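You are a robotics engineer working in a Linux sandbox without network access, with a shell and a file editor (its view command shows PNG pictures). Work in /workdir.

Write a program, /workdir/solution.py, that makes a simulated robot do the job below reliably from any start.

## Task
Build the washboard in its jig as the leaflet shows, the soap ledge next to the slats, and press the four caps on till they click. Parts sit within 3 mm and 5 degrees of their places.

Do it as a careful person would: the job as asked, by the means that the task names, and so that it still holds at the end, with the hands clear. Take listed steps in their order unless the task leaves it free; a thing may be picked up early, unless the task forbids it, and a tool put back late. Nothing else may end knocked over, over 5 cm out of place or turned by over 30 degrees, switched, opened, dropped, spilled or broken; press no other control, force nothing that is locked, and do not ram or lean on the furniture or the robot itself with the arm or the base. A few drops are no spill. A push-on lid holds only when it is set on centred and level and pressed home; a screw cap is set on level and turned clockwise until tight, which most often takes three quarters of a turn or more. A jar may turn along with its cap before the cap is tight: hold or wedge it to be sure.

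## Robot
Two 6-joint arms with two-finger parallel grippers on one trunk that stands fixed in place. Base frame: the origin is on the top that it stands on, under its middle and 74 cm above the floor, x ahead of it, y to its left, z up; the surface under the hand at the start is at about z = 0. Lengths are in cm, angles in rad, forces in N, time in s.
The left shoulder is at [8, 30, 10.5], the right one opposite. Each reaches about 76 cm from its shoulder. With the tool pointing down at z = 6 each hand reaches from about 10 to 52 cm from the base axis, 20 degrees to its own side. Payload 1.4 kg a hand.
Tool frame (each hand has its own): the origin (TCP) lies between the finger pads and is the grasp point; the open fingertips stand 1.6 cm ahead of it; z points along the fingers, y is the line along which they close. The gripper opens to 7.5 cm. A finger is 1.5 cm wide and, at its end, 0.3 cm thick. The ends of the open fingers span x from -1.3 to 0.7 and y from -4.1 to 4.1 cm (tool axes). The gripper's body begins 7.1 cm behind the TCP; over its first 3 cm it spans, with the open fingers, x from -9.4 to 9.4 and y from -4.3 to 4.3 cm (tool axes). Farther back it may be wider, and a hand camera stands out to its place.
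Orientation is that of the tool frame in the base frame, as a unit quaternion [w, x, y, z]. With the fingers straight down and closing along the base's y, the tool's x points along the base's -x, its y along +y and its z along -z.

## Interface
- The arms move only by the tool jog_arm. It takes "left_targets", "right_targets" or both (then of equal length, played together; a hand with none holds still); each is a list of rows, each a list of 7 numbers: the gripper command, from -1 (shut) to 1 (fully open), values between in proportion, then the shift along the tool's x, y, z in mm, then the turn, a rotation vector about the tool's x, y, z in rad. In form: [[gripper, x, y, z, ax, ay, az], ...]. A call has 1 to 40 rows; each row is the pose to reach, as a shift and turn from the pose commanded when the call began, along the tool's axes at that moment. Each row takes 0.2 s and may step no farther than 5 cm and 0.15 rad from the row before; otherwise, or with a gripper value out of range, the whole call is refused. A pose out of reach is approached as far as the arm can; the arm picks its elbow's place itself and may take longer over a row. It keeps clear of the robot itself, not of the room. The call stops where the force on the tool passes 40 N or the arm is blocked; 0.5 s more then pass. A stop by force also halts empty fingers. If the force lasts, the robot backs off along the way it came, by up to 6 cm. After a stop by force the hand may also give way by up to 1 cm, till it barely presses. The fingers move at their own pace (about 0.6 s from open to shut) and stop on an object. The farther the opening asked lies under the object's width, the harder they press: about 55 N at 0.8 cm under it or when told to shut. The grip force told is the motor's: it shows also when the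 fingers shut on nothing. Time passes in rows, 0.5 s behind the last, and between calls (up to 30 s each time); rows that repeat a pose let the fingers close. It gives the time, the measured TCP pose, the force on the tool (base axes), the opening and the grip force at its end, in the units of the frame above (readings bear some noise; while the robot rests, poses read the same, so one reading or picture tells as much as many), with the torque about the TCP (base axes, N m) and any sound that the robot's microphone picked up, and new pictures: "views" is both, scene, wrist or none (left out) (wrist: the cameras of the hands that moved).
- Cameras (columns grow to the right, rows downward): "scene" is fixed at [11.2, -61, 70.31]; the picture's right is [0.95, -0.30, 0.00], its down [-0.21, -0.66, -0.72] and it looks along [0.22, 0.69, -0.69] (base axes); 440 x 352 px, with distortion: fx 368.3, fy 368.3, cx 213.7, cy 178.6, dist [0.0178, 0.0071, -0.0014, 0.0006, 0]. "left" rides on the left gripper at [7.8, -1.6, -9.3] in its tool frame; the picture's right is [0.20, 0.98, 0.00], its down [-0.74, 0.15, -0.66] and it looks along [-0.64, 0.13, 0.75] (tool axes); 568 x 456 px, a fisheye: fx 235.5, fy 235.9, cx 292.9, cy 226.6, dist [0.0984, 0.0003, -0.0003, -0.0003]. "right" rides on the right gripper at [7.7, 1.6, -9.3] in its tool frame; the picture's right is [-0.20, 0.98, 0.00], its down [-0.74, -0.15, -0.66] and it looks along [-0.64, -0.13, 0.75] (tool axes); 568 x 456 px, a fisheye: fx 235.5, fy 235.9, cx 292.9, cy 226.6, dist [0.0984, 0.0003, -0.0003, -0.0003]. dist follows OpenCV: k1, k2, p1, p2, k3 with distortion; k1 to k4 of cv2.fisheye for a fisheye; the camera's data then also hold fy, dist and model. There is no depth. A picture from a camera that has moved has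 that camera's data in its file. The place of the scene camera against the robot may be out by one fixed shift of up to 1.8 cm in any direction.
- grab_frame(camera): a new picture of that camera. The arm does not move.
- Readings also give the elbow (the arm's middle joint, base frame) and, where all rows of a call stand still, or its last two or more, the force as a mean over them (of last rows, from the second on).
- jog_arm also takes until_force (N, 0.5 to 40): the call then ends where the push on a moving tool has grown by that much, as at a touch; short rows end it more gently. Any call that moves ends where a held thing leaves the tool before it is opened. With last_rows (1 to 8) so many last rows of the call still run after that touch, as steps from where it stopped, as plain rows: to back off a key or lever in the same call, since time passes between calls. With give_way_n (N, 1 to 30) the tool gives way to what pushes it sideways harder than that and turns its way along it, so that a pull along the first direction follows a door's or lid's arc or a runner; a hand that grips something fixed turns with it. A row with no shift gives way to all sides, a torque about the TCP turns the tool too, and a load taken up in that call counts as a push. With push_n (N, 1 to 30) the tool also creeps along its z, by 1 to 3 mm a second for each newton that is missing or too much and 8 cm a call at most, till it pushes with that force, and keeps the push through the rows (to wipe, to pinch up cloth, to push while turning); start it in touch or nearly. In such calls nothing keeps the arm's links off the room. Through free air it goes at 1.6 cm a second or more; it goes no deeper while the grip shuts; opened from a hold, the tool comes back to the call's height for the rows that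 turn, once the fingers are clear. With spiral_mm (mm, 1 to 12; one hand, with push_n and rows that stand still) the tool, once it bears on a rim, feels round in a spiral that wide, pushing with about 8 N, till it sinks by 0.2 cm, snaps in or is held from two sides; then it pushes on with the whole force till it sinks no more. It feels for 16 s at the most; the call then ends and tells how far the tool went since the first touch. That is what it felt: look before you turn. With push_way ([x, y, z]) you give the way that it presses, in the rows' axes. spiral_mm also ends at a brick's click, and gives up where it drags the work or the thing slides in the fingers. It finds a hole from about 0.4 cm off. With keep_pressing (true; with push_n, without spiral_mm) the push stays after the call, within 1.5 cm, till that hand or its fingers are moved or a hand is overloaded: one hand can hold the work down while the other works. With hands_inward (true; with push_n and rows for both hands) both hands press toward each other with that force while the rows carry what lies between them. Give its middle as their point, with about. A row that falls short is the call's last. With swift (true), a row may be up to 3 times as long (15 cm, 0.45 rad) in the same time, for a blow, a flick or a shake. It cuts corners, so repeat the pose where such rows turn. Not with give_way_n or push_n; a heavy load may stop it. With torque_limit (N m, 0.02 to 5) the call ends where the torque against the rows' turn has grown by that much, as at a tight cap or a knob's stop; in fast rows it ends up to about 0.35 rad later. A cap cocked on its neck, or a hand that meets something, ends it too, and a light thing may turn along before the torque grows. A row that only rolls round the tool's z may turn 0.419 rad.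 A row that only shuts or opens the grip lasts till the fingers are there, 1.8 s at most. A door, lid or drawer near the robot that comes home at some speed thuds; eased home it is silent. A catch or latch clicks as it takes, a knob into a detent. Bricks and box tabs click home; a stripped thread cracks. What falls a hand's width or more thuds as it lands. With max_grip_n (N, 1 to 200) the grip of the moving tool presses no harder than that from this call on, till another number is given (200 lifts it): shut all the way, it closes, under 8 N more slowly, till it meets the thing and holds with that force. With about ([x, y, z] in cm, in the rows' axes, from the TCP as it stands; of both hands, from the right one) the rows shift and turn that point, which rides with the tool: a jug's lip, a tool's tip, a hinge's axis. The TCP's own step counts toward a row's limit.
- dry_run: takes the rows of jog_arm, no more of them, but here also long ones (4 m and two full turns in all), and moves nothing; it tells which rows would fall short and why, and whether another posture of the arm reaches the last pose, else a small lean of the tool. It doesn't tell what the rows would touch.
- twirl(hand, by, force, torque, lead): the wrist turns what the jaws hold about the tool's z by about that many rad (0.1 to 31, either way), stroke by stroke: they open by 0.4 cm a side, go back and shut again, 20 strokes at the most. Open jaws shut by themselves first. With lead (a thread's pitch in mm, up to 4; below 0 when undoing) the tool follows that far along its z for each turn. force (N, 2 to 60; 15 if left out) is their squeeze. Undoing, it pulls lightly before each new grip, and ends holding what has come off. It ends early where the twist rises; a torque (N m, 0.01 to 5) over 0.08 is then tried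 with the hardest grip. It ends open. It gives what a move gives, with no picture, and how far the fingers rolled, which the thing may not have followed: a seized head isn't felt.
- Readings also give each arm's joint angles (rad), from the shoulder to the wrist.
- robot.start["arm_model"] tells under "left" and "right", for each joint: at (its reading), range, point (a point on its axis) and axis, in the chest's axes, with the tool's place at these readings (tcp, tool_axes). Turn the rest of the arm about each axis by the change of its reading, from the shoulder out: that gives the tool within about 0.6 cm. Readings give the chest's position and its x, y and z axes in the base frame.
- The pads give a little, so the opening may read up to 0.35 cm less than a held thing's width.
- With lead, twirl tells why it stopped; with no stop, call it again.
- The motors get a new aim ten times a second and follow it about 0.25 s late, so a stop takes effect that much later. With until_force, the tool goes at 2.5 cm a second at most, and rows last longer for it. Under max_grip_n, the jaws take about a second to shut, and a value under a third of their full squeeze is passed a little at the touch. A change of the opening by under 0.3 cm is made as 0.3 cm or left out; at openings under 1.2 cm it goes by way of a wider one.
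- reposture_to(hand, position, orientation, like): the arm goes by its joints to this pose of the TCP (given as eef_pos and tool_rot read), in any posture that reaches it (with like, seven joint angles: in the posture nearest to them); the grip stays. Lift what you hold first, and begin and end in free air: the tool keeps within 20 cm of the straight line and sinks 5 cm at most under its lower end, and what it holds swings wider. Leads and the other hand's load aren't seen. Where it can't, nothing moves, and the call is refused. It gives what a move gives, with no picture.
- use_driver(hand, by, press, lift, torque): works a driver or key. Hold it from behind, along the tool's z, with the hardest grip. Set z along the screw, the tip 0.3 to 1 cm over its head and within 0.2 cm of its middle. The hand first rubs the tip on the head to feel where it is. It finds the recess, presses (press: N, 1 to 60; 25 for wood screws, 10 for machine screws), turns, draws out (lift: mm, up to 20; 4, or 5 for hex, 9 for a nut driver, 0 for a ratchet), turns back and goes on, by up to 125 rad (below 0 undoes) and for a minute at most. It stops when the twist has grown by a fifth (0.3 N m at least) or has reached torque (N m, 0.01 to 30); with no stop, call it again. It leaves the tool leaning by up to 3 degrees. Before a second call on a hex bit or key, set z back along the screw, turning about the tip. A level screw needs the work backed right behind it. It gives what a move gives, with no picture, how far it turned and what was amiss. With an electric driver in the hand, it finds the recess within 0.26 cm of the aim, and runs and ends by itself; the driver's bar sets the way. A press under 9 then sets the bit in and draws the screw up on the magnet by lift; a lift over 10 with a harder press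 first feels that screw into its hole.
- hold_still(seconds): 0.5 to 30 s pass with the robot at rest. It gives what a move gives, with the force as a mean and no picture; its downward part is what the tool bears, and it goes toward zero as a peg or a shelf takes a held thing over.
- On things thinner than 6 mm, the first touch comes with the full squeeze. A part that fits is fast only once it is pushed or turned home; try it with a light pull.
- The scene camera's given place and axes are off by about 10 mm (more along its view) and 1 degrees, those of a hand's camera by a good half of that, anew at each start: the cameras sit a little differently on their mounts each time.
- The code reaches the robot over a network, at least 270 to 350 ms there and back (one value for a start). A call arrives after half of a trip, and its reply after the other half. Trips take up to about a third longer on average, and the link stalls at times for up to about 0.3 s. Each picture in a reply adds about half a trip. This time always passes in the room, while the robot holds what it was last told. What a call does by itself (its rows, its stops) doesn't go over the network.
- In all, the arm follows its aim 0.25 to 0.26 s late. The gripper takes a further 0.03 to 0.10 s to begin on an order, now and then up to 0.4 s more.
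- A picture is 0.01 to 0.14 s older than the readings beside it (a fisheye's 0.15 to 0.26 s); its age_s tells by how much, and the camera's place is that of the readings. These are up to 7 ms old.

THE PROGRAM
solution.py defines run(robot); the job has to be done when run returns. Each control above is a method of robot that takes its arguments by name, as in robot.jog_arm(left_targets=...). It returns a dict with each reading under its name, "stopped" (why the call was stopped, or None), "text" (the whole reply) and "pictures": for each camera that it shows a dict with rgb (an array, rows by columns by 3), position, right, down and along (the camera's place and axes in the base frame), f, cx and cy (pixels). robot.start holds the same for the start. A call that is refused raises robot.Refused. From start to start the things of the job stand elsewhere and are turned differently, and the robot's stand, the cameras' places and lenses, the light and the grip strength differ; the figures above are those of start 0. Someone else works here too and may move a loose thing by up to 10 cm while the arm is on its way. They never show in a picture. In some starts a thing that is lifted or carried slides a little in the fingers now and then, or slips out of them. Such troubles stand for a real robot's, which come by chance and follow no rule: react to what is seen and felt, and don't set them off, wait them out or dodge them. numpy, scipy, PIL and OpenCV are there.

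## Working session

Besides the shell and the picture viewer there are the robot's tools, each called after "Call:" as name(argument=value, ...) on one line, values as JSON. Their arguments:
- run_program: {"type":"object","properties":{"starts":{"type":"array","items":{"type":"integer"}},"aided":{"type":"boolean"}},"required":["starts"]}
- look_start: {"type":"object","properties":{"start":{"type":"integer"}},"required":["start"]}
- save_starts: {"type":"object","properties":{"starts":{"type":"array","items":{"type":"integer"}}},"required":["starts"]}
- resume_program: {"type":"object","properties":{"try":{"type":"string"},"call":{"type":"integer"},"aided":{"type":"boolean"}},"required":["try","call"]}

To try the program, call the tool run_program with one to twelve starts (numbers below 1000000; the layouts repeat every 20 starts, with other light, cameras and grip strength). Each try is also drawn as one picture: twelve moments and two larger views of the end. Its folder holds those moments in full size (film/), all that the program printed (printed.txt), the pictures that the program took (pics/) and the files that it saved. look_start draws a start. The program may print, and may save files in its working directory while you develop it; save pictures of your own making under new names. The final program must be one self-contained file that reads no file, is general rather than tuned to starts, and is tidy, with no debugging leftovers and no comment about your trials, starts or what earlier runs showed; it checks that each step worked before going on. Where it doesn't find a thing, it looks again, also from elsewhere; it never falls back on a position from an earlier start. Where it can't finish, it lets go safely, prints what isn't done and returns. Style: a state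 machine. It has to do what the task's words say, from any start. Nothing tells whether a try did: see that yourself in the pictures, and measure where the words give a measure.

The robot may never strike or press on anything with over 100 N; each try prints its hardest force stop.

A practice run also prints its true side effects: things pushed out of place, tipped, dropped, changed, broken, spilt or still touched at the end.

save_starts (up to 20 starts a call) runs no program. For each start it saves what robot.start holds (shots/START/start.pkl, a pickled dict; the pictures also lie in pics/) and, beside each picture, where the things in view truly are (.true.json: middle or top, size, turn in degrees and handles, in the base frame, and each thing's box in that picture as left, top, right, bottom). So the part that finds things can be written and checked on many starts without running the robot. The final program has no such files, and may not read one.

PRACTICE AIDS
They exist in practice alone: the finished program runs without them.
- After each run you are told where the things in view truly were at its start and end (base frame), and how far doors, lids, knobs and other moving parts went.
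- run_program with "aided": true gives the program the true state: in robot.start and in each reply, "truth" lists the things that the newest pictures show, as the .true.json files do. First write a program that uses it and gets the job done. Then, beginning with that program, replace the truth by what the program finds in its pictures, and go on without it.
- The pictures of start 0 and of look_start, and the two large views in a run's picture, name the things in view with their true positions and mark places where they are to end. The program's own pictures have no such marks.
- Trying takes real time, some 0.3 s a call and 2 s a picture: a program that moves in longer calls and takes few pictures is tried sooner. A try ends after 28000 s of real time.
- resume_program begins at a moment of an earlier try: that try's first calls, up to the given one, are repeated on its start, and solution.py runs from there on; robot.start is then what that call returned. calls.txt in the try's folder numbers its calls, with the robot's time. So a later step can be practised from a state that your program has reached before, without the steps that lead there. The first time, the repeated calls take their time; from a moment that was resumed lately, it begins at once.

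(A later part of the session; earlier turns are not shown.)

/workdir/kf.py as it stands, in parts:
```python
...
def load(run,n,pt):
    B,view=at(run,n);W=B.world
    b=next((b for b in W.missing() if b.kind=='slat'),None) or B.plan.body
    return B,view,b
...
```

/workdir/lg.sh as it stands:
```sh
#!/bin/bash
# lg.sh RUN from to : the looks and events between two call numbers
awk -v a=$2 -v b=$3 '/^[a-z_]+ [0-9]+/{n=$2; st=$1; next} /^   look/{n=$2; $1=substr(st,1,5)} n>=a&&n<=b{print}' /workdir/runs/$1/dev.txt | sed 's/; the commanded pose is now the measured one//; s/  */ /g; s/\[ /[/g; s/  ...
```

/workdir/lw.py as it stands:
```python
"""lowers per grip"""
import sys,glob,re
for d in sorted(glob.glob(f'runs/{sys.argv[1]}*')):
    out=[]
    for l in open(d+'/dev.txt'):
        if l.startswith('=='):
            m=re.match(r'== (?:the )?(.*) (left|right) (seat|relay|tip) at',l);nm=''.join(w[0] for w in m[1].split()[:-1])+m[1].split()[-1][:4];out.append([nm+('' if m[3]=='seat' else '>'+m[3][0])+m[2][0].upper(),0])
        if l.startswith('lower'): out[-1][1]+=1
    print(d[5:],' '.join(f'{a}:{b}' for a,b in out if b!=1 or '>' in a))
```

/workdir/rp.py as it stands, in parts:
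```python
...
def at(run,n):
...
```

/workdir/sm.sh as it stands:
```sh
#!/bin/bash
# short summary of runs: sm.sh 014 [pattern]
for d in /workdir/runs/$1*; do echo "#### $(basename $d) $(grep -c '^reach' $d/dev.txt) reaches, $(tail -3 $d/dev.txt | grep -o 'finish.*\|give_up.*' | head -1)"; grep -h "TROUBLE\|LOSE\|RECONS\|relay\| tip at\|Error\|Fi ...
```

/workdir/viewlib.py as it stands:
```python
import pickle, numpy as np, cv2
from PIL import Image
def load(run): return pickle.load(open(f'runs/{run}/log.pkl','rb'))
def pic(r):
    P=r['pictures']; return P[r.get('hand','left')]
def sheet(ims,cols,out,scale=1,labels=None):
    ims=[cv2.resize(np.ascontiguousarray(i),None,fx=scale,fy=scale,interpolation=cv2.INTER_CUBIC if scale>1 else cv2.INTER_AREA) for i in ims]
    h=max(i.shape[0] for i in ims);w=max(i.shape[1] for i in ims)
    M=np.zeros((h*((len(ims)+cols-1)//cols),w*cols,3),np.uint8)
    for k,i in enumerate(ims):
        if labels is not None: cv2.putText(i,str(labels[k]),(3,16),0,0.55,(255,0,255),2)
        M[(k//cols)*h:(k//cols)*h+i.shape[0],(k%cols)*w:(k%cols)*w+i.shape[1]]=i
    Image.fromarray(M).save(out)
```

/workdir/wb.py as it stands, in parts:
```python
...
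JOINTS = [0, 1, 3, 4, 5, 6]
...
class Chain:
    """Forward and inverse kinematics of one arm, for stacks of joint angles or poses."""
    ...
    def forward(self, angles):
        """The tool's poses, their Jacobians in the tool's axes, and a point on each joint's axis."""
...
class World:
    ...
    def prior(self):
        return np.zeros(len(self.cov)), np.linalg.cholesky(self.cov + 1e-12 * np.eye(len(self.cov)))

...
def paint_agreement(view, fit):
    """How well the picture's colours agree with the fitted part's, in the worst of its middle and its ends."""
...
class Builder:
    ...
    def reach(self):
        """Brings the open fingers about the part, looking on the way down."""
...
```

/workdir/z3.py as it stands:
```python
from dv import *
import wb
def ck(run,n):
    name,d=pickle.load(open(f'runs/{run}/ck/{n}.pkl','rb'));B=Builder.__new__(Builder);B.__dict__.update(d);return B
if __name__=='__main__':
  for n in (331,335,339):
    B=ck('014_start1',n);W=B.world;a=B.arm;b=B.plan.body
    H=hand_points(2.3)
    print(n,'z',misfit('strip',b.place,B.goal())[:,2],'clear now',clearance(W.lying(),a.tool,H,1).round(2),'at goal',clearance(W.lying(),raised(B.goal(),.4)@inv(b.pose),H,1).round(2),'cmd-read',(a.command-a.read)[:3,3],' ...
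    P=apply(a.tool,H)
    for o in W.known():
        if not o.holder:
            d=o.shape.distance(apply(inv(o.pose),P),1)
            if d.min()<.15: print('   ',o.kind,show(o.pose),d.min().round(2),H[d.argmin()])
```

```bash
cd /workdir && ./sm.sh 029 24; python lw.py 029
```

```text
#### 029_start13 11 reaches, give_up 345 
1 RECONSIDER stile [37.1 17.3 1.6 -0.2 0.1 -5.5] n394 s0.72
1 LOSE slat [ 30.7 -2.2 2.5 0.6 -0. -90.5] n82 s0.51
1 RECONSIDER slat [ 30.7 -2.2 2.5 -1.4 -0.3 -91.1] n232 s0.69
1 TROUBLE the far left cap, press: stopped in row 6 (right hand): the arm was blocked
1 LOSE stile board [37.9 25. 0. 0.1 0. -5.2] n246 s0.07
14 TROUBLE the far left cap, carry: something is in the way
1 TROUBLE Not done: the far left cap, the near left cap, the far right cap, the near right cap
#### 029_start14 15 reaches, finish 388 cpu 134
1 == the right strip left relay at [37.8 18.7 1.6 0.4 0. -1.2] cost 0.6 grip [-4.1 0. 1.9 0. -8. 0. ] t 604.2
1 RECONSIDER strip [37.8 18.6 1.7 -0.1 0.4 -1.4] n191 s0.80
1 RECONSIDER strip [38. 29.1 1.7 0.3 0.3 -1.3] n197 s0.77
1 TROUBLE The washboard is built.
#### 029_start18 18 reaches, finish 506 cpu 254
1 RECONSIDER slat [ 25.5 -20. 1.7 0.2 -0.4 -90.5] n163 s0.75
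1 RECONSIDER slat [ 16.6 -19.9 1.7 0.1 0.1 -90.6] n196 s0.83
1 LOSE slat [ 27.4 3.1 2.5 0. 0.1 -90.5] n102 s0.71
1 LOSE slat [ 21.4 3.1 2.5 -0.6 0.1 -90.6] n91 s0.83
1 LOSE slat [ 24.5 3. 2.5 -0. 0.1 -90.5] n99 s0.84
1 LOSE slat [ 33. 3. 2.5 -0. 0.1 -90.3] n68 s0.60
1 LOSE slat [ 31.5 3. 2.5 0. 0.2 -90.7] n53 s0.82
1 TROUBLE slat 1, choose: no part can be gripped as it seems to lie
1 RECONSIDER slat [ 21.4 2.4 2.9 0.8 -5. -90.9] n126 s0.68
1 LOSE slat [ 31.3 2.9 2.8 -17.9 2.5 -90.6] n46 s0.28
1 TROUBLE slat 2, reach: the part is not where it was
1 RECONSIDER slat [ 32.3 3.9 3.3 45.8 1. -89.4] n219 s0.54
1 RECONSIDER slat [ 30.6 3.1 2.4 1.2 0.7 -90.1] n193 s0.77
1 TROUBLE the left strip, check: the part does not sit
1 == the left strip right relay at [30.9 10.3 3.4 0.6 1.6 -0.3] cost 3.9 grip [-11.1 0. 1.8 0. 0. 180. ] t 1004.2
1 RECONSIDER strip [30.2 10.3 3.2 0.7 0.1 -0.6] n178 s0.87
1 == the left strip right relay at [ 26.3 -16. 0.5 0.7 0.3 179.6] cost 3.3 grip [ 4.1 0. 1.9 -0. -8. 180. ] t 1070.1
1 TROUBLE The washboard is built.
#### 029_start7 14 reaches, finish 366 cpu 130
1 RECONSIDER strip [35.6 16. 1.6 -0.5 0.2 -1.5] n225 s0.78
1 TROUBLE The washboard is built.
#### 029_start8 17 reaches, finish 465 cpu 161
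1 RECONSIDER stile [38.9 15.7 1.7 0. -0. 2.6] n366 s0.73
1 RECONSIDER slat [ 38.3 -26.3 1.7 -0.9 3.2 -90.3] n155 s0.73
1 RECONSIDER slat [ 42.7 -26.4 1.8 -0.7 4.2 -90.1] n142 s0.69
1 TROUBLE the right strip, carry: stopped in row 6 (left hand): the held thing left the tool
1 LOSE strip [38.5 21. 2.7 0.9 0.6 2.8] n207 s0.69
1 TROUBLE the left strip, lower: the part does not go in
1 == the far left cap right relay at [ 26.6 -39.2 1.5 0. 0.1 0.8] cost 1.0 grip [ 0.1 -0.1 1.2 -0. -0. -45. ] t 1030.4
1 TROUBLE The washboard is built.
#### 029_start9 16 reaches, finish 412 cpu 147
1 == the right strip left relay at [30.6 35. 1.5 -0.2 0. 1.9] cost 2.7 grip [ -4.3 0. 2. 0. -16. 0. ] t 627.5
1 == the far left cap right relay at [ 23.8 -31.8 1.5 -0.4 -0.4 -0. ] cost 1.2 grip [ 0.1 0. 1.2 -0. -0. 30. ] t 827.7
1 TROUBLE The washboard is built.
029_start13 rstilL:2 s5L:0 flcapR:3
029_start14 lstilL:2 rstri>rL:1
029_start18 s1R:0 s2L:0 s2R:0 s2R:0 lstriL:4 lstri>rR:1 lstri>rR:1 flcapR:4 nlcapR:2
029_start7 rstilR:2 s2R:0 frcapR:2
029_start8 nboarR:2 rstriL:0 lstriL:7 flcap>rR:1
029_start9 rstri>rL:1 flcap>rR:1 nlcapR:2
```

```bash
cd /workdir && grep -n "" runs/029_start13/dev.txt | sed -n '/far left cap/,$p' | cut -d: -f2- | sed 's/  */ /g' | cut -c1-170 | head -60
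```

```text
== the far left cap right seat at [ 42. -36.1 1.5 -0.4 0. -0.4] cost 1.9 grip [ -0.5 -0.5 1.3 -0. -30. 45. ] t 760.4
examine 259 
 look 263 r cap n24 s0.88 off [ 4.41 1.96 9.37 12.06 -33.95 67.2 ] jig n59 s0.79
hover 263 
reach 264 cpu 120
 look 266 r cap n48 s0.75 off [ 1.04 0.13 1.76 -0.13 0.03 -0.22] jig n43 s0.52
 look 268 r cap n47 s0.60 off [-0.05 -0.01 0.01 -0.15 0.03 -0.06] jig n33 s0.37
grip 268 
carry 269 
 look 271 r cap n33 s0.64 off [ -9.21 -41.04 -2.23 2.44 -2.39 -0.05] G [ 0. 0. 0.06 2.6 -2.63 -0.01] jig n51 s0.54
 look 274 r cap n31 s0.64 off [-0.38 -0.48 1.37 0.38 -0.8 -0. ] G [ 0. 0. 0.06 2.6 -2.63 -0.01] jig n132 s0.52
align 274 
 look 276 r cap n29 s0.67 off [ 0.1 -0.03 1.77 1.49 -2.18 -0.03] G [ 0. 0. 0.06 2.6 -2.63 -0.01] jig n127 s0.49
lower 276 
 look 279 r cap n33 s0.66 off [-0.32 -0.1 0.86 0.19 -1.09 -0. ] G [ 0. 0. 0.06 2.6 -2.63 -0.01] jig n129 s0.60
align 279 
 look 281 r cap n30 s0.63 off [-0.54 0.06 0.87 0.43 -0.73 -0. ] G [ 0.07 0.05 0.02 2.6 -2.63 -0.01] jig n127 s0.57
 look 283 r cap n33 s0.63 off [-0.45 -0. 0.86 0.33 -0.69 -0. ] G [ 0.07 0.05 0.02 2.6 -2.63 -0.01] jig n128 s0.57
lower 283 
 look 286 r cap n30 s0.72 off [-0.62 -0.04 0.83 -0.09 -0.55 0. ] G [ 0.07 0.05 0.02 2.6 -2.63 -0.01] jig n126 s0.58
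align 286 
 look 288 r cap n30 s0.67 off [-0.69 0.09 0.81 0.13 -0.6 -0. ] G [ 0.11 0.08 -0. 2.6 -2.63 -0.01] jig n128 s0.57
 look 290 r cap n31 s0.66 off [-0.76 -0.14 0.76 -0.15 -0.32 0. ] G [ 0.11 0.08 -0. 2.6 -2.63 -0.01] jig n130 s0.60
lower 290 
 look 293 r cap n33 s0.65 off [-1.44 0.11 -0.07 -1.15 0.99 -0.01] G [ 0.11 0.08 -0. 2.6 -2.63 -0.01] jig n121 s0.66
press 293 
 !! 303 stopped in row 6 (right hand): the arm was blocked; the commanded pose is now the measured one None
 TROUBLE the far left cap, press: stopped in row 6 (right hand): the arm was blocked; the commanded pose is now the measured one
recover 303 
carry 303 
 LOSE stile board [37.9 25. 0. 0.1 0. -5.2] n246 s0.07
 look 305 r cap n32 s0.55 off [15.41 -5.33 4.62 -0.07 0.52 -0. ] G [ 0.11 0.08 -0. 2.6 -2.63 -0.01] jig n118 s0.29
 WEAK strip n222 s0.15
 WEAK name board n315 s0.25
 TROUBLE the far left cap, carry: something is in the way
recover 306 
carry 306 
 look 308 r cap n30 s0.63 off [15.51 -4.72 7.17 1.9 -1.88 -0.03] G [ 0.11 0.08 -0. 2.6 -2.63 -0.01] jig n114 s0.46
 TROUBLE the far left cap, carry: something is in the way
recover 309 
carry 309 
 look 311 r cap n33 s0.73 off [ 6.61 -0.9 5.08 -5.26 4.56 -0.21] G [ 0.11 0.08 -0. 2.6 -2.63 -0.01] jig n167 s0.76
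 TROUBLE the far left cap, carry: something is in the way
recover 312 
carry 312 
 look 314 r cap n33 s0.66 off [ 3.89 0.85 5.52 -5.32 5.04 -0.24] G [ 0.11 0.08 -0. 2.6 -2.63 -0.01] jig n157 s0.77
 TROUBLE the far left cap, carry: something is in the way
recover 315 
carry 315 
 look 317 r cap n32 s0.68 off [ 6.13 1.89 6.52 -3.95 4.25 -0.15] G [ 0.11 0.08 -0. 2.6 -2.63 -0.01] jig n153 s0.83
 TROUBLE the far left cap, carry: something is in the way
recover 318 
carry 318 
 look 320 r cap n33 s0.65 off [ 4.72 1.78 6.71 -5.12 5.24 -0.24] G [ 0.11 0.08 -0. 2.6 -2.63 -0.01] jig n153 s0.84
 TROUBLE the far left cap, carry: something is in the way
recover 321 
carry 321 
 look 323 r cap n33 s0.60 off [ 4.01 1.99 6.98 -5.28 5.38 -0.25] G [ 0.11 0.08 -0. 2.6 -2.63 -0.01] jig n147 s0.84
 TROUBLE the far left cap, carry: something is in the way
recover 324 
```

```bash
cd /workdir && grep -n -A12 "^inspect" runs/029_start18/dev.txt | cut -c1-150 | head -60; grep -A3 "^inspect" runs/029_start13/dev.txt | cut -c1-150; cat ch.py rp.py ov.py
```

```text
82:inspect 70 
83-   look 72 l 
84-survey 72 
85-choose 72 cpu 39
86-survey 72 
87-choose 72 cpu 39
88-survey 72 
89-choose 72 cpu 39
90-== the name board right seat at [ 40.6 -20.1   1.6   0.4  -0.1 -90.4] cost 0.8 grip [  1.8  -2.    2.7  -0.  -16.  180. ] t 218.2
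91-examine 72 
92-   look 75 r name board n316 s0.68 off [ 1.01  0.47  4.02 -0.15 -0.91 -1.01] jig n229 s0.70
93-reach 75 cpu 41
94-   look 77 r name board n343 s0.69 off [ 0.67 -0.12  1.82  0.25 -0.09  0.29] jig n168 s0.70
--
210:inspect 202 
211-   look 205 l 
212-survey 205 
213-choose 205 cpu 87
214-survey 205 
215-choose 205 cpu 87
216-   LOSE slat [ 27.4   3.1   2.5   0.    0.1 -90.5] n102 s0.71
217-   LOSE slat [ 21.4   3.1   2.5  -0.6   0.1 -90.6] n91 s0.83
218-   LOSE slat [ 24.5   3.    2.5  -0.    0.1 -90.5] n99 s0.84
219-   LOSE slat [ 33.    3.    2.5  -0.    0.1 -90.3] n68 s0.60
220-   LOSE slat [ 31.5   3.    2.5   0.    0.2 -90.7] n53 s0.82
221-   TROUBLE slat 1, choose: no part can be gripped as it seems to lie
222-recover 205 
--
417:inspect 373 
418-   look 375 r 
419-survey 375 
420-choose 375 cpu 230
421-survey 375 
422-choose 375 cpu 230
423-survey 375 
424-choose 375 cpu 230
425-== the far left cap right seat at [ 32.4 -32.1   1.5  -0.2  -0.1   2.3] cost 1.9 grip [ -0.5  -0.5   1.3   0.  -30.   45. ] t 1201.8
426-examine 375 
427-   look 377 r cap n23 s0.86 off [   4.35    1.52    8.93  -23.87  -18.4  -136.32] jig n0 s0.00
428-hover 377 
429-reach 379 cpu 231
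inspect 68 
   look 70 l 
survey 70 
choose 70 cpu 40
--
inspect 203 
   look 205 r 
   LOSE slat [ 30.7  -2.2   2.5   0.6  -0.  -90.5] n82 s0.51
survey 205 
--
inspect 257 
   look 259 l 
survey 259 
choose 259 cpu 118
from rp import *
import re
S={}
for d in sorted(glob.glob('runs/028_*')):
    run=d[5:]
    for n in [int(m)+1 for m in re.findall(r'^check (\d+)',open(d+'/dev.txt').read(),re.M)]:
        try: B,view=at(run,n)
        except Exception: continue
        b=B.plan.body
        if b.pose is None or b.kind=='cap': continue
        f=B.world.fit(view,B.world.prior(),[b]);S.setdefault(b.kind,[]).append((f.match.support,paint_agreement(view,f)))
        if f.match.support<.6 or S[b.kind][-1][1]<.6: print(run,n,b.kind,np.round(S[b.kind][-1],2))
for k,v in S.items(): print(k,len(v),np.percentile(v,[0,10,50],axis=0).T.round(2).tolist())
"""replay helpers: view(run,n) gives the builder and the view of look n, with the world as it was before the search"""
import sys,glob,os
from z3 import *
class R1:
    def __init__(s,r): s.r=r
    def grab_frame(s,camera): return s.r
LOGS={}
def at(run,n):
    if run not in LOGS: LOGS[run]=pickle.load(open(f'runs/{run}/log.pkl','rb'))
    L=LOGS[run];cks=sorted(int(os.path.basename(f)[:-4]) for f in glob.glob(f'runs/{run}/ck/*.pkl'));off=cks[0]
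    c=max(c for c in cks if c<n);B=ck(run,c)
    for b in B.world.bodies: b.shape=SHAPES[b.kind];b.__dict__.setdefault('handled',bool(b.holder))
    for m in range(c+1,n):
        if L[m-off][0]!='grab_frame':
            for a in B.world.arms: a.take(L[m-off][2])
    name,kw,r=L[n-off];arm=B.world.arms[kw['camera']=='right'];arm.robot=R1(r)
    return B,B.world.look(arm)
def line(f): return '%s %s news %d s%.2f m%.1f all %d s%.2f m%.1f paints %.2f'%(f.kind,show(f.pose).round(1),f.news.size,f.news.support,f.news.merit,f.match.size,f.match.support,f.match.merit,f.paints)+(' cover %d s%.2f'%(f.covered.size,f.covered.support) if hasattr(f,'covered') else '')
if __name__=='__main__':
    B,view=at(sys.argv[1],int(sys.argv[2]));W=B.world
    for b in {b.kind:b for b in W.missing()[::-1]}.values():
        for s in sightings(W,view,b):
            t=time.time();fits=trials(W,view,b,[s]);print('sight',b.kind,np.round(s[0],1),round(s[1]*57.3),'%.1fs'%(time.time()-t))
            for f in sorted(fits,key=lambda f:-f.news.merit)[:3]: print('   ',line(f))
import sys,glob
from viewlib import *
run='runs/'+sys.argv[1]
ns=[a for a in sys.argv[2:] if a[0]!='s']
ims=[np.array(Image.open(f'{run}/ov/{int(n):03d}.jpg')) for n in ns]
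sheet(ims,2 if len(ims)<=4 else 3,'v/a.png',1 if len(ims)<=4 else 0.7,labels=ns)
```

```bash
cd /workdir && cat jj.py; ls runs/029_start13/film; python jj.py 029_start13 272 312
```

```text
import pickle,sys
from dv import *
run,a,b=sys.argv[1],int(sys.argv[2]),int(sys.argv[3]);L=pickle.load(open(f'runs/{run}/log.pkl','rb'))
for n in range(a,b+1):
    nm,kw,r=L[n]
    if nm!='jog_arm': continue
    h='right' if 'right_targets' in kw else 'left';w,x,y,z=r[h+'_tool_rot'];T=framed(r[h+'_eef_pos'],Rotation.from_quat([x,y,z,w]))
    print(n,h[0],len(kw[h+'_targets']),show(T@inv(DOWN)).round(1),np.round(r[h+'_joint angles'],2),(r['stopped'] or '')[:40], 'SHORT' if 'short' in r['text'] or 'reach' in r['text'] else '')
print(np.round(L[0][2]['arm_model'][h]['range'],2).tolist())
00_0s.png
01_26s.png
02_74s.png
03_108s.png
04_171s.png
05_217s.png
06_330s.png
07_416s.png
08_578s.png
09_726s.png
10_954s.png
11_1030s.png
272 r 40 [ 50.7   5.2   9.7  -0.2 -31.3  45.1] [ 0.66  1.    0.    0.5   1.1   1.51 -0.11]  
273 r 4 [ 50.5   5.2   8.6   0.1 -29.9  45.1] [ 0.66  1.03  0.    0.48  1.12  1.51 -0.11]  
275 r 15 [ 50.9   5.7   8.9  -0.1 -31.6  44.9] [ 0.66  1.01  0.    0.51  1.08  1.51 -0.1 ]  
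277 r 40 [ 50.9   5.8   9.    0.1 -31.1  44.7] [ 0.66  1.08  0.    0.38  1.15  1.51 -0.1 ]  SHORT
278 r 17 [ 50.6   6.    8.1  -0.2 -29.8  44.2] [ 0.67  1.1   0.    0.36  1.16  1.52 -0.09]  
280 r 16 [ 50.2   5.9   8.2   0.1 -29.8  44.2] [ 0.67  1.04  0.    0.48  1.11  1.52 -0.09]  
282 r 15 [ 50.4   5.7   8.1   0.1 -29.6  44.7] [ 0.67  1.05  0.    0.46  1.12  1.51 -0.1 ]  
284 r 40 [ 50.7   5.8   8.4   0.  -30.   44.4] [ 0.67  1.1   0.    0.36  1.17  1.52 -0.09]  SHORT
285 r 17 [ 50.3   5.8   8.   -0.  -29.2  43.9] [ 0.67  1.08  0.    0.4   1.15  1.52 -0.08]  
287 r 16 [ 50.1   5.9   8.    0.1 -29.4  43.9] [ 0.68  1.04  0.    0.48  1.11  1.52 -0.08]  
289 r 15 [ 50.    5.7   8.    0.  -28.9  44.5] [ 0.67  1.03  0.    0.5   1.11  1.52 -0.09]  
291 r 40 [ 50.3   6.    8.9  -0.  -30.3  44.6] [ 0.67  1.08  0.    0.38  1.16  1.52 -0.09]  SHORT
292 r 17 [ 49.3   6.1   7.1   0.3 -27.1  44. ] [ 0.69  1.09  0.    0.4   1.18  1.53 -0.07]  
294 r 6 [ 49.5   5.9   7.1   0.4 -27.3  44.2] [ 0.68  1.08  0.    0.43  1.16  1.52 -0.08]  
295 r 6 [ 49.5   6.    7.1   0.4 -27.2  43.9] [ 0.68  1.1   0.    0.39  1.18  1.53 -0.07]  
296 r 6 [ 49.4   5.9   7.    0.8 -27.   43.8] [ 0.68  1.08  0.    0.43  1.16  1.52 -0.07]  
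297 r 6 [ 49.4   5.9   7.    0.6 -27.   44. ] [ 0.68  1.08  0.    0.44  1.16  1.52 -0.08]  
298 r 6 [ 49.6   6.    7.1   0.7 -27.4  43.8] [ 0.68  1.1   0.    0.38  1.18  1.52 -0.07]  
299 r 6 [ 49.5   6.    6.8   1.  -26.8  43.7] [ 0.68  1.11  0.    0.37  1.19  1.52 -0.07]  
300 r 6 [ 49.2   5.8   6.2   1.1 -25.7  43.6] [ 0.68  1.12  0.    0.39  1.19  1.52 -0.07]  
301 r 6 [ 49.7   6.3   7.2   0.9 -27.8  43.8] [ 0.68  1.14  0.    0.3   1.22  1.52 -0.07]  
302 r 6 [ 49.5   6.4   6.7   1.  -27.   43.9] [ 0.69  1.16  0.    0.28  1.23  1.52 -0.07]  
303 r 6 [ 49.2   5.7   4.7   1.5 -23.9  43.2] [ 0.68  1.22  0.    0.23  1.28  1.52 -0.07] stopped in row 6 (right hand): the arm w 
304 r 6 [ 49.5   6.1   7.6   0.9 -28.3  43.8] [ 0.68  1.28  0.   -0.    1.37  1.52 -0.07]  
306 r 31 [ 49.6   6.6   9.9   0.4 -31.2  44.2] [ 0.69  1.22  0.    0.05  1.34  1.52 -0.07]  SHORT
307 r 26 [ 50.    6.6  10.8   0.4 -32.2  43.9] [ 0.68  1.13  0.    0.2   1.25  1.52 -0.07]  SHORT
309 r 26 [ 40.9  10.8   8.1   0.3 -22.2  44.2] [0.87 1.24 0.   0.04 1.48 1.6  0.09]  
310 r 17 [ 41.   10.9   8.3   0.5 -22.2  44.3] [0.86 1.17 0.   0.18 1.41 1.6  0.08]  
312 r 26 [ 38.1  12.6   8.6   0.9 -22.   43.9] [0.93 1.23 0.   0.04 1.5  1.62 0.15]  
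[[-2.58, 3.02], [-1.54, 2.06], [0.0, 0.0], [0.03, 3.05], [-1.54, 1.54], [0.03, 3.11], [-2.06, 2.06]]
```

View /workdir/runs/029_start13/film.png

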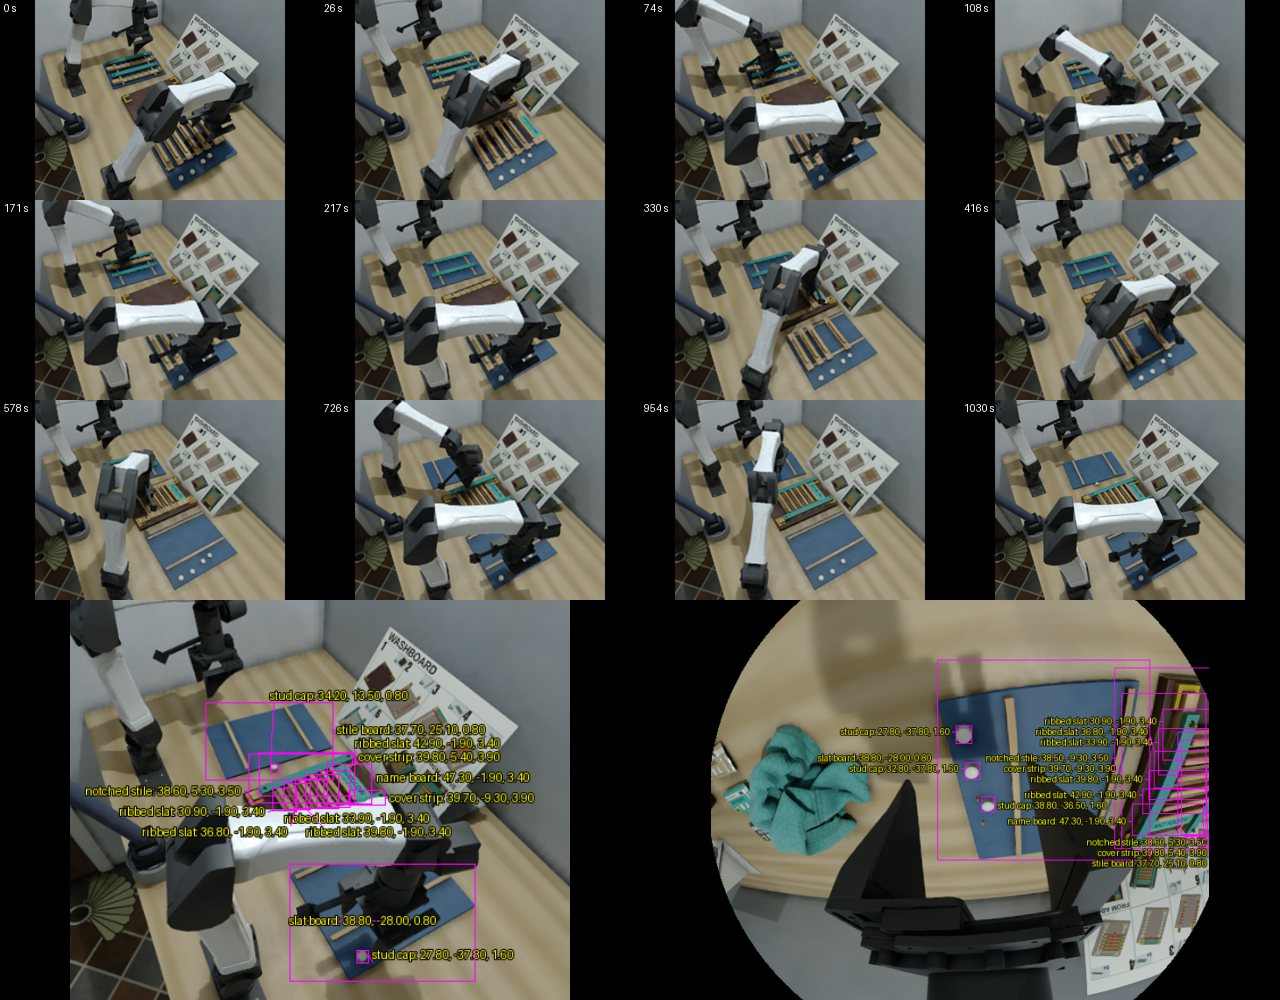

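```bash
cd /workdir && cat src/p3.py; python - <<'EOF'
import pickle
L=pickle.load(open('runs/029_start13/log.pkl','rb'))
for n in (277,306,309): print(n,L[n][2]['text'][:700].replace('\n',' | '),'\n')
EOF
```

```text
# ---------------------------------------------------------------- the arms' kinematics

JOINTS = [0, 1, 3, 4, 5, 6]
ELBOW_BEND, JOINT_MARGIN = (0.4, 2.6), 0.06
FOOT_RADIUS, FOOT_HEIGHT = 7, 18
WOBBLE = np.r_[[0.15] * 3, [0.006] * 3]
ARM_ERRORS = np.r_[[0.01] * 6, [0.3] * 3, [0.008] * 3, [0.008] * 4, [0.3] * 3, [0.04] * 3, WOBBLE]


class Chain:
    """Forward and inverse kinematics of one arm, for stacks of joint angles or poses."""

    def __init__(self, model, chest):
        self.home, self.limits = np.array(model['at'])[JOINTS], np.array(model['range'])[JOINTS]
        self.limits[2] = ELBOW_BEND
        self.points, axes = np.array(model['point'])[JOINTS] + chest, np.array(model['axis'])[JOINTS]
        self.axes = axes / np.linalg.norm(axes, axis=1)[:, None]
        self.tool = framed(np.array(model['tcp']) + chest, Rotation.from_matrix(np.array(model['tool_axes']).T))
        self.roll_sense = np.sign(self.axes[5] @ self.tool[:3, 2])
        self.screws = np.zeros((6, 4, 4))
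        self.screws[:, :3, :3] = np.cross(np.eye(3), self.axes[:, None])
        self.screws[:, :3, 3] = np.cross(self.points, self.axes)

    def forward(self, angles):
        """The tool's poses, their Jacobians in the tool's axes, and a point on each joint's axis."""
        frame, axes, points = np.tile(np.eye(4), (len(angles), 1, 1)), [], []
        for screw, axis, point, angle in zip(self.screws, self.axes, self.points, (angles - self.home).T):
            axes.append(frame[:, :3, :3] @ axis)
            points.append(frame[:, :3, :3] @ point + frame[:, :3, 3])
            angle = angle[:, None, None]
            frame = frame @ (np.eye(4) + np.sin(angle) * screw + (1 - np.cos(angle)) * (screw @ screw))
        frame, axes, points = frame @ self.tool, np.stack(axes, 1), np.stack(points, 1)
        columns = [np.cross(axes, frame[:, None, :3, 3] - points) @ frame[:, :3, :3], axes @ frame[:, :3, :3]]
        return frame, np.concatenate(columns, 2).swapaxes(1, 2), points

    def approach(self, poses, turn_weight, low=-np.inf, high=np.inf):
        """The joint angles within the bounds that come closest to the poses, and how far they miss them."""
        wrist = (poses @ inv(self.tool) @ np.r_[self.points[5], 1])[:, :2] - self.points[0, :2]
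        bearing = np.arctan2(wrist[:, 1], wrist[:, 0])
        angles = np.tile([0, 0.5, 1.2, 1.2, np.pi / 2, 0], (len(poses), 1))
        angles[:, 0] = bearing * self.axes[0, 2]
        angles[:, 5] = wrap(bearing - heading(poses)) * self.roll_sense
        scale, busy, miss = np.repeat([1, turn_weight], 3), np.arange(len(poses)), np.zeros(len(poses))
        for _ in range(14):
            now = angles[busy]
            frame, jacobian, _ = self.forward(now)
            error, jacobian = diff(frame, poses[busy]) * scale, jacobian * scale[:, None]
            miss[busy] = np.abs(error).max(1)
            for _ in range(3):
                back = jacobian.swapaxes(1, 2)
                change = np.linalg.solve(back @ jacobian + 0.1 * np.eye(6), back @ error[..., None])[..., 0]
                barred = ((now <= low) & (change < -1e-9)) | ((now >= high) & (change > 1e-9))
                if not barred.any():
                    break
                jacobian = jacobian * ~(barred & (barred.cumsum(1) == 1))[:, None]
            angles[busy] = np.clip(now + change / np.maximum(1, np.abs(change).max(1, keepdims=True) / 0.5), low, high)
            busy = busy[miss[busy] > 1e-3]
            if not len(busy):
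                break
        angles[:, 5] = wrap(angles[:, 5])
        return angles, miss

    def solve(self, poses):
        """Joint angles for the poses, and their slack from the limits and the arms' feet (below 0 if out of reach)."""
        poses = poses.reshape(-1, 4, 4)
        angles, miss = self.approach(poses, 20)
        slack = np.minimum(angles - self.limits[:, 0], self.limits[:, 1] - angles).min(1)
        apart = np.abs(apply(poses, HAND_CORNERS)) - (*np.abs(self.points[0, :2]), FOOT_HEIGHT)
        apart[..., 2] = np.maximum(apart[..., 2], 0)
        slack = np.minimum(slack, (np.linalg.norm(apart, axis=2).min(1) - FOOT_RADIUS) / 15)
        return angles, np.where(miss < 0.01, slack, -1)

    def nearest(self, poses):
        """Joint angles for the poses, kept off their limits. The tool rather leans than leaves its place."""
        return self.approach(poses, 4, *(self.limits + (JOINT_MARGIN, -JOINT_MARGIN)).T)[0]

    def error_basis(self, frame):
        """How each of the arm's errors twists the tool: joint zeros, mounting, sag, the hand's seat, wobble."""
        _, (jacobian,), (points,) = self.forward(self.solve(frame)[0])
        tip, axes = frame[:3, 3], frame[:3, :3] @ jacobian[3:]
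        loads = ((points[2] + 2 * points[3] + tip) / 4, (2 * points[3] + tip) / 3, (points[3] + tip) / 2, tip)
        sag = [jacobian[:, j] * np.cross(axes[:, j], load - points[j])[2] / 20 for j, load in enumerate(loads, 1)]
        return np.c_[jacobian, adjoint(inv(frame) @ pose(*self.points[0])), np.array(sag).T, np.eye(6), np.eye(6)]
277 t: 811.8 | left_eef_pos: [26.0, 36.84, 14.07] | left_tool_rot: [-0.016, -0.023, 1.0, 0.002] | left_contact_force: [0.9, -0.7, 0.7] | left_wrist_torque: [-0.04, 0.04, 0.02] | left_width: 7.5 | left_gripper_force: 0.0 | left_joint angles: [-0.274, -0.042, 0.0, 1.81, 1.403, 1.583, -0.227] | left_elbow: [6.89, 30.2, 36.9] | right_eef_pos: [50.89, 5.84, 8.99] | right_tool_rot: [0.248, -0.367, 0.891, 0.103] | right_contact_force: [-7.3, -5.4, -1.0] | right_wrist_torque: [0.09, -0.12, 0.02] | right_width: 1.67 | right_gripper_force: 58.6 | right_joint angles: [0.663, 1.077, 0.0, 0.377, 1.148, 1.508, -0.101] | right_elbow: [25.9, -14.49, 22.99] | right hand out of reach, approached as far as the arm can: row 2 (row 2: the arm can't  

306 t: 874.4 | left_eef_pos: [26.01, 36.87, 14.06] | left_tool_rot: [-0.015, -0.022, 1.0, 0.004] | left_contact_force: [0.1, 0.7, 0.3] | left_wrist_torque: [0.01, -0.01, 0.01] | left_width: 7.5 | left_gripper_force: 0.0 | left_joint angles: [-0.272, -0.044, 0.0, 1.812, 1.4, 1.585, -0.229] | left_elbow: [6.8, 30.19, 36.89] | right_eef_pos: [49.59, 6.63, 9.93] | right_tool_rot: [0.248, -0.363, 0.892, 0.104] | right_contact_force: [-1.4, -1.6, -2.2] | right_wrist_torque: [-0.02, -0.02, 0.01] | right_width: 1.67 | right_gripper_force: 59.1 | right_joint angles: [0.691, 1.216, 0.0, 0.049, 1.335, 1.522, -0.068] | right_elbow: [26.6, -12.99, 19.73] | right hand out of reach, approached as far as the arm can: row 6 (row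 6: joint 3 at it 

309 t: 882.9 | left_eef_pos: [26.01, 36.87, 14.06] | left_tool_rot: [-0.015, -0.022, 1.0, 0.004] | left_contact_force: [-0.1, -0.9, -0.1] | left_wrist_torque: [-0.05, 0.01, 0.02] | left_width: 7.5 | left_gripper_force: 0.0 | left_joint angles: [-0.272, -0.044, 0.0, 1.812, 1.4, 1.585, -0.229] | left_elbow: [6.8, 30.19, 36.89] | right_eef_pos: [40.87, 10.78, 8.08] | right_tool_rot: [0.177, -0.37, 0.909, 0.075] | right_contact_force: [5.2, 5.3, 3.1] | right_wrist_torque: [0.01, -0.03, 0.03] | right_width: 1.67 | right_gripper_force: 58.7 | right_joint angles: [0.866, 1.239, 0.0, 0.037, 1.478, 1.6, 0.086] | right_elbow: [23.49, -9.49, 19.12] | right joints allow a turn about the tool's z of: [1.92, -2.269] | chest position: [-0.0, -0. 
```

```bash
cd /workdir && cat > ja.py <<'EOF'
import pickle,glob,sys,re
from dv import *
L=pickle.load(open('runs/029_start13/log.pkl','rb'))
for n in (277,284,306): print(n,re.findall('out of reach.*',L[n][2]['text'])[0][:400])
C=Chain(L[0][2]['arm_model']['right'],np.array(L[0][2]['chest position']))
e=np.arange(0,1.01,.1);A=np.tile([0,1.,0,1.1,1.5,0],(len(e),1));A[:,2]=e
P=C.forward(A)[2];print(np.c_[e,np.linalg.norm(P[:,3]-P[:,1],axis=1)].round(2).T)
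# lowest elbow reading while pressing a cap, per run
for d in sorted(glob.glob('runs/02[6-9]_*')):
    try: L=pickle.load(open(d+'/log.pkl','rb'))
    except Exception: continue
    t=open(d+'/dev.txt').read();m=[(r[h+'_joint angles'][3],n,h[0]) for n,(nm,kw,r) in enumerate(L) for h in('left','right') if h+'_targets' in kw]
    print(d[5:],min(m),'short:',[n for n,(nm,kw,r) in enumerate(L) if 'out of reach' in r.get('text','')][:12])
EOF
python ja.py
```

```text
277 out of reach, approached as far as the arm can: row 2 (row 2: the arm can't take that pose from this posture; short by 1.8 cm and 0.035 rad)
284 out of reach, approached as far as the arm can: row 1 (row 1: the arm can't take that pose from this posture; short by 0.4 cm and 0.035 rad)
306 out of reach, approached as far as the arm can: row 6 (row 6: joint 3 at its end (1 is at the shoulder); short by 1.2 cm and 0.0 rad)
[[ 0.    0.1   0.2   0.3   0.4   0.5   0.6   0.7   0.8   0.9   1.  ]
 [51.25 51.5  51.61 51.6  51.46 51.19 50.79 50.27 49.62 48.84 47.94]]
026_start16 (1.096, 31, 'r') short: []
027_start16 (1.042, 22, 'l') short: []
028_start11 (0.466, 82, 'r') short: []
028_start12 (0.565, 300, 'l') short: []
028_start3 (0.663, 90, 'r') short: []
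028_start37 (0.435, 82, 'r') short: []
028_start5 (0.445, 326, 'r') short: []
028_start6 (0.511, 183, 'l') short: []
029_start13 (-0.002, 304, 'r') short: [277, 284, 291, 306, 307]
029_start14 (0.44, 41, 'l') short: []
029_start18 (0.593, 425, 'r') short: []
029_start7 (0.468, 216, 'r') short: []
029_start8 (0.524, 438, 'r') short: []
029_start9 (0.569, 235, 'l') short: []
```

```bash
cd /workdir && python - <<'EOF'
from viewlib import *
ims=[np.array(Image.open(f'runs/{r}/ov/{n:03d}.jpg')) for r,n in (('029_start18',205),('029_start13',205))]
sheet(ims,2,'v/a.png',1,labels=['18','13'])
EOF
cat > ja2.py <<'EOF'
import pickle,glob
from dv import *
for d in sorted(glob.glob('runs/029_*'))[:3]:
    L=pickle.load(open(d+'/log.pkl','rb'))
    for h in('left','right'):
        C=Chain(L[0][2]['arm_model'][h],np.array(L[0][2]['chest position']))
        R=[r for nm,kw,r in L if h+'_targets' in kw]
        A=np.array([r[h+'_joint angles'] for r in R])[:,JOINTS];P=np.array([r[h+'_eef_pos'] for r in R])
        print(d,h,np.abs(C.forward(A)[0][:,:3,3]-P).max(0).round(2))
EOF
python ja2.py
```

```text
runs/029_start13 left [0.07 0.07 0.07]
runs/029_start13 right [0.09 0.07 0.08]
runs/029_start14 left [0.06 0.07 0.08]
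runs/029_start14 right [0.09 0.08 0.09]
runs/029_start18 left [0.09 0.08 0.07]
runs/029_start18 right [0.06 0.07 0.08]
```

View /workdir/v/a.png

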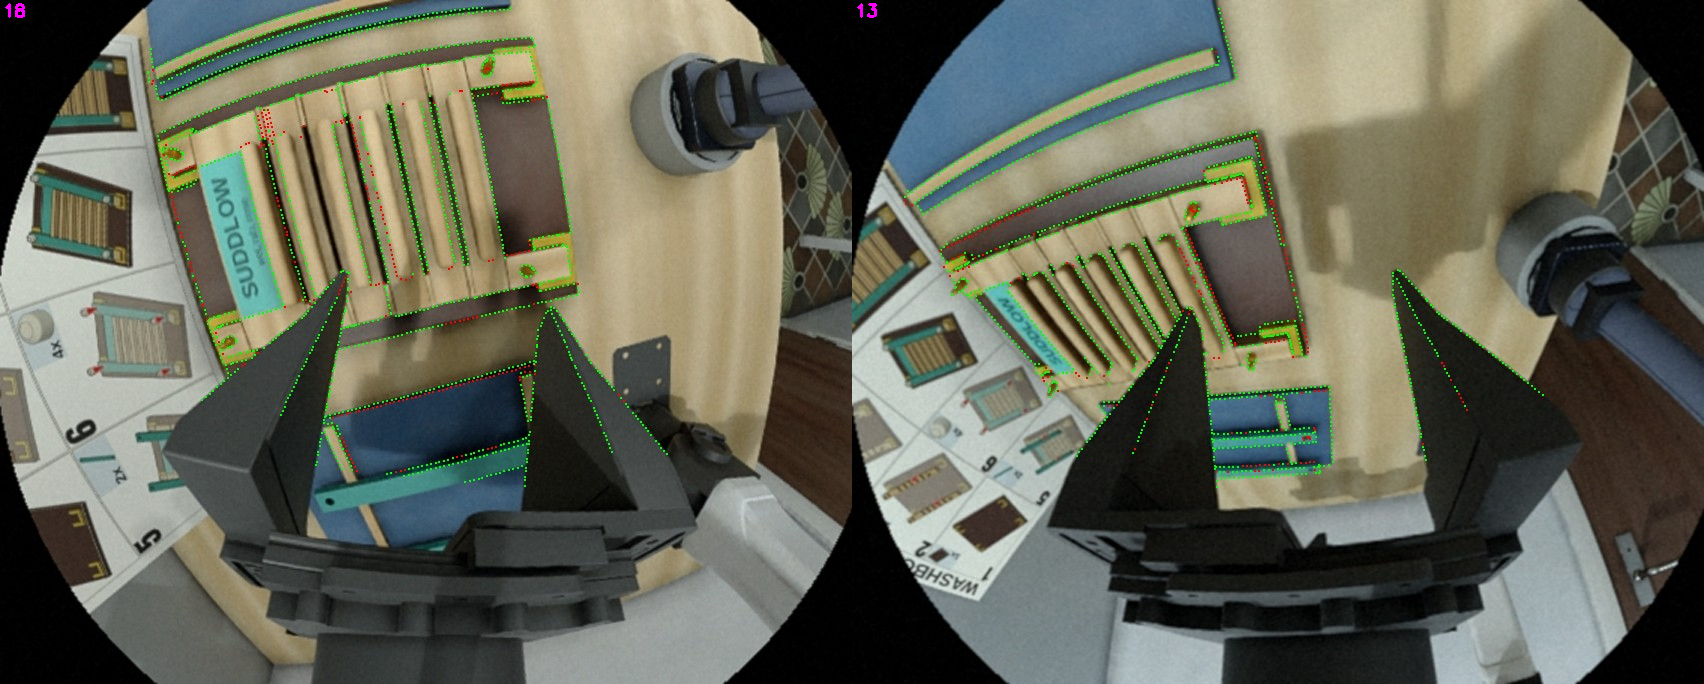

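```bash
cd /workdir && cat > ci.py <<'EOF'
from rp import *
import re
S={}
for d in sorted(glob.glob('runs/%s_*'%sys.argv[1])):
    run=d[5:]
    for n in [int(m) for m in re.findall(r'^inspect \d+ \n   look (\d+)',open(d+'/dev.txt').read(),re.M)]:
        B,view=at(run,n);W=B.world
        for st in B.steps:
            if st.local[2,3]!=B.level: continue
            b=st.body;f=W.fit(view,W.prior(),[b]);S.setdefault(b.kind,[]).append((f.match.support,paint_agreement(view,f),b.match.support))
for k,v in S.items(): print(k,len(v),np.percentile(v,[0,10,50],axis=0).T.round(2).tolist())
EOF
python ci.py 029; W=150 ./lg.sh 029_start18 268 345
```

```text
stile 12 [[0.73, 0.73, 0.75], [0.76, 0.77, 0.82], [0.73, 0.74, 0.75]]
name board 6 [[0.62, 0.66, 0.78], [0.57, 0.58, 0.63], [0.61, 0.65, 0.77]]
slat 30 [[0.43, 0.56, 0.72], [0.7, 0.72, 0.79], [0.44, 0.56, 0.72]]
strip 12 [[0.56, 0.64, 0.77], [0.79, 0.79, 0.83], [0.55, 0.64, 0.78]]
reach 269 l strip n163 s.79 off [.35 .08 2.25 -.66 -.51 .53] j176 s.55
reach 271 l strip n138 s.78 off [.01 .02 .04 -.22 -.02 -.35] j161 s.62
carry 274 l strip n118 s.81 off [-2.26 16.9 -.72 .84 -.21 2.1] G [-.02 -.03 -0. -0. .12 .27] j175 s.58
carry 276 l strip n85 s.82 off [.57 .05 3.21 -.11 .95 .16] G [.33 -.04 .02 .06 1.44 .52] j78 s.62
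align 278 l strip n115 s.85 off [-.01 .1 2.16 .1 .25 -.18] G [.33 -.04 .02 .06 1.44 .52] j142 s.78
lower 282 l strip n143 s.75 off [.06 .08 1.65 -.43 .87 -.78] G [.3 .04 .3 .17 3.18 .16] j139 s.78
align 284 l strip n147 s.76 off [-.03 .04 2.12 .2 .19 -.01] G [.3 .04 .3 .17 3.18 .16] j141 s.78
 WEAK slat n112 s.30
lower 288 l strip n155 s.64 off [.2 .07 .81 -.1 .86 -.22] G [.15 .04 .62 .16 4.92 .08] j141 s.78
align 290 l strip n165 s.72 off [.13 .01 2.16 .01 0. -.02] G [.15 .04 .62 .16 4.92 .08] j147 s.74
lower 294 l strip n167 s.62 off [.1 -.04 .67 -.29 1.05 -.02] G [.07 .03 .91 -.07 6.47 .02] j144 s.77
align 296 l strip n179 s.68 off [.15 -.08 2.04 .38 -.24 -.18] G [.23 .09 .75 .44 6.19 -.12] j145 s.80
align 298 l strip n153 s.73 off [.04 -.03 2.09 -.1 .15 -.32] G [.23 .09 .75 .44 6.19 -.12] j145 s.79
lower 302 l strip n143 s.67 off [.48 .07 .55 .39 1.11 .21] G [.43 .09 .91 .91 7.93 -.01] j144 s.76
check 306 l strip n92 s.81 off [.35 .02 .03 .59 1.62 .17] j158 s.69
 TROUBLE the left strip, check: the part does not sit
== the left strip right relay at [30.9 10.3 3.4 .6 1.6 -.3] cost 3.9 grip [-11.1 0. 1.8 0. 0. 180.] t 1004.2
exami 312 r strip n128 s.75 off [-.39 .08 4.48 .83 -.19 -.72] j216 s.76
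 RECONSIDER strip [30.2 10.3 3.2 .7 .1 -.6] n178 s.87
reach 314 r strip n148 s.76 off [.36 .05 2.02 -.08 -.66 -.24] j204 s.76
reach 316 r strip n177 s.76 off [.1 .02 -.01 .81 .75 .18] j187 s.76
carry 319 r strip n163 s.71 off [4.15 26.19 3.46 .39 .62 -.08] G [.14 .02 .13 .18 -.55 -.08] j183 s.79
carry 322 r strip n173 s.77 off [-.34 -.14 .95 -.05 3.43 .33] G [.07 .11 -.47 .37 2.25 .25] j245 s.66
align 324 r strip n173 s.75 off [.01 .09 .37 .04 .2 .09] G [.07 .11 -.47 .37 2.25 .25] j258 s.66
lower 326 r strip n175 s.78 off [-.24 .03 -.15 -.15 .39 .14] G [.07 .11 -.47 .37 2.25 .25] j253 s.65
check 330 r strip n148 s.85 off [-.26 .01 -.26 .66 .35 -.07] j241 s.63
== the left strip right relay at [26.3 -16. .5 .7 .3 179.6] cost 3.3 grip [4.1 0. 1.9 -0. -8. 180.] t 1070.1
exami 332 r strip n163 s.83 off [.59 .1 4.15 1.1 -.36 -.05] j312 s.60
reach 334 r strip n210 s.79 off [.21 -.11 2.12 .27 -.12 .24] j332 s.60
reach 336 r strip n208 s.69 off [-.04 .01 .08 .36 -.16 .12] j280 s.54
carry 339 r strip n215 s.60 off [-5.84 -9.99 .38 1.08 -1.46 -89.3] G [-.04 .01 -.01 -.04 -.11 .06] j325 s.58
carry 342 r strip n217 s.67 off [-.08 .04 1.62 -.26 -0. -.22] G [-.04 .01 -.01 -.04 -.11 .06] j125 s.68
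align 344 r strip n216 s.68 off [.05 -.04 .65 -.17 -.09 .14] G [-.04 .01 -.01 -.04 -.11 .06] j113 s.69
```

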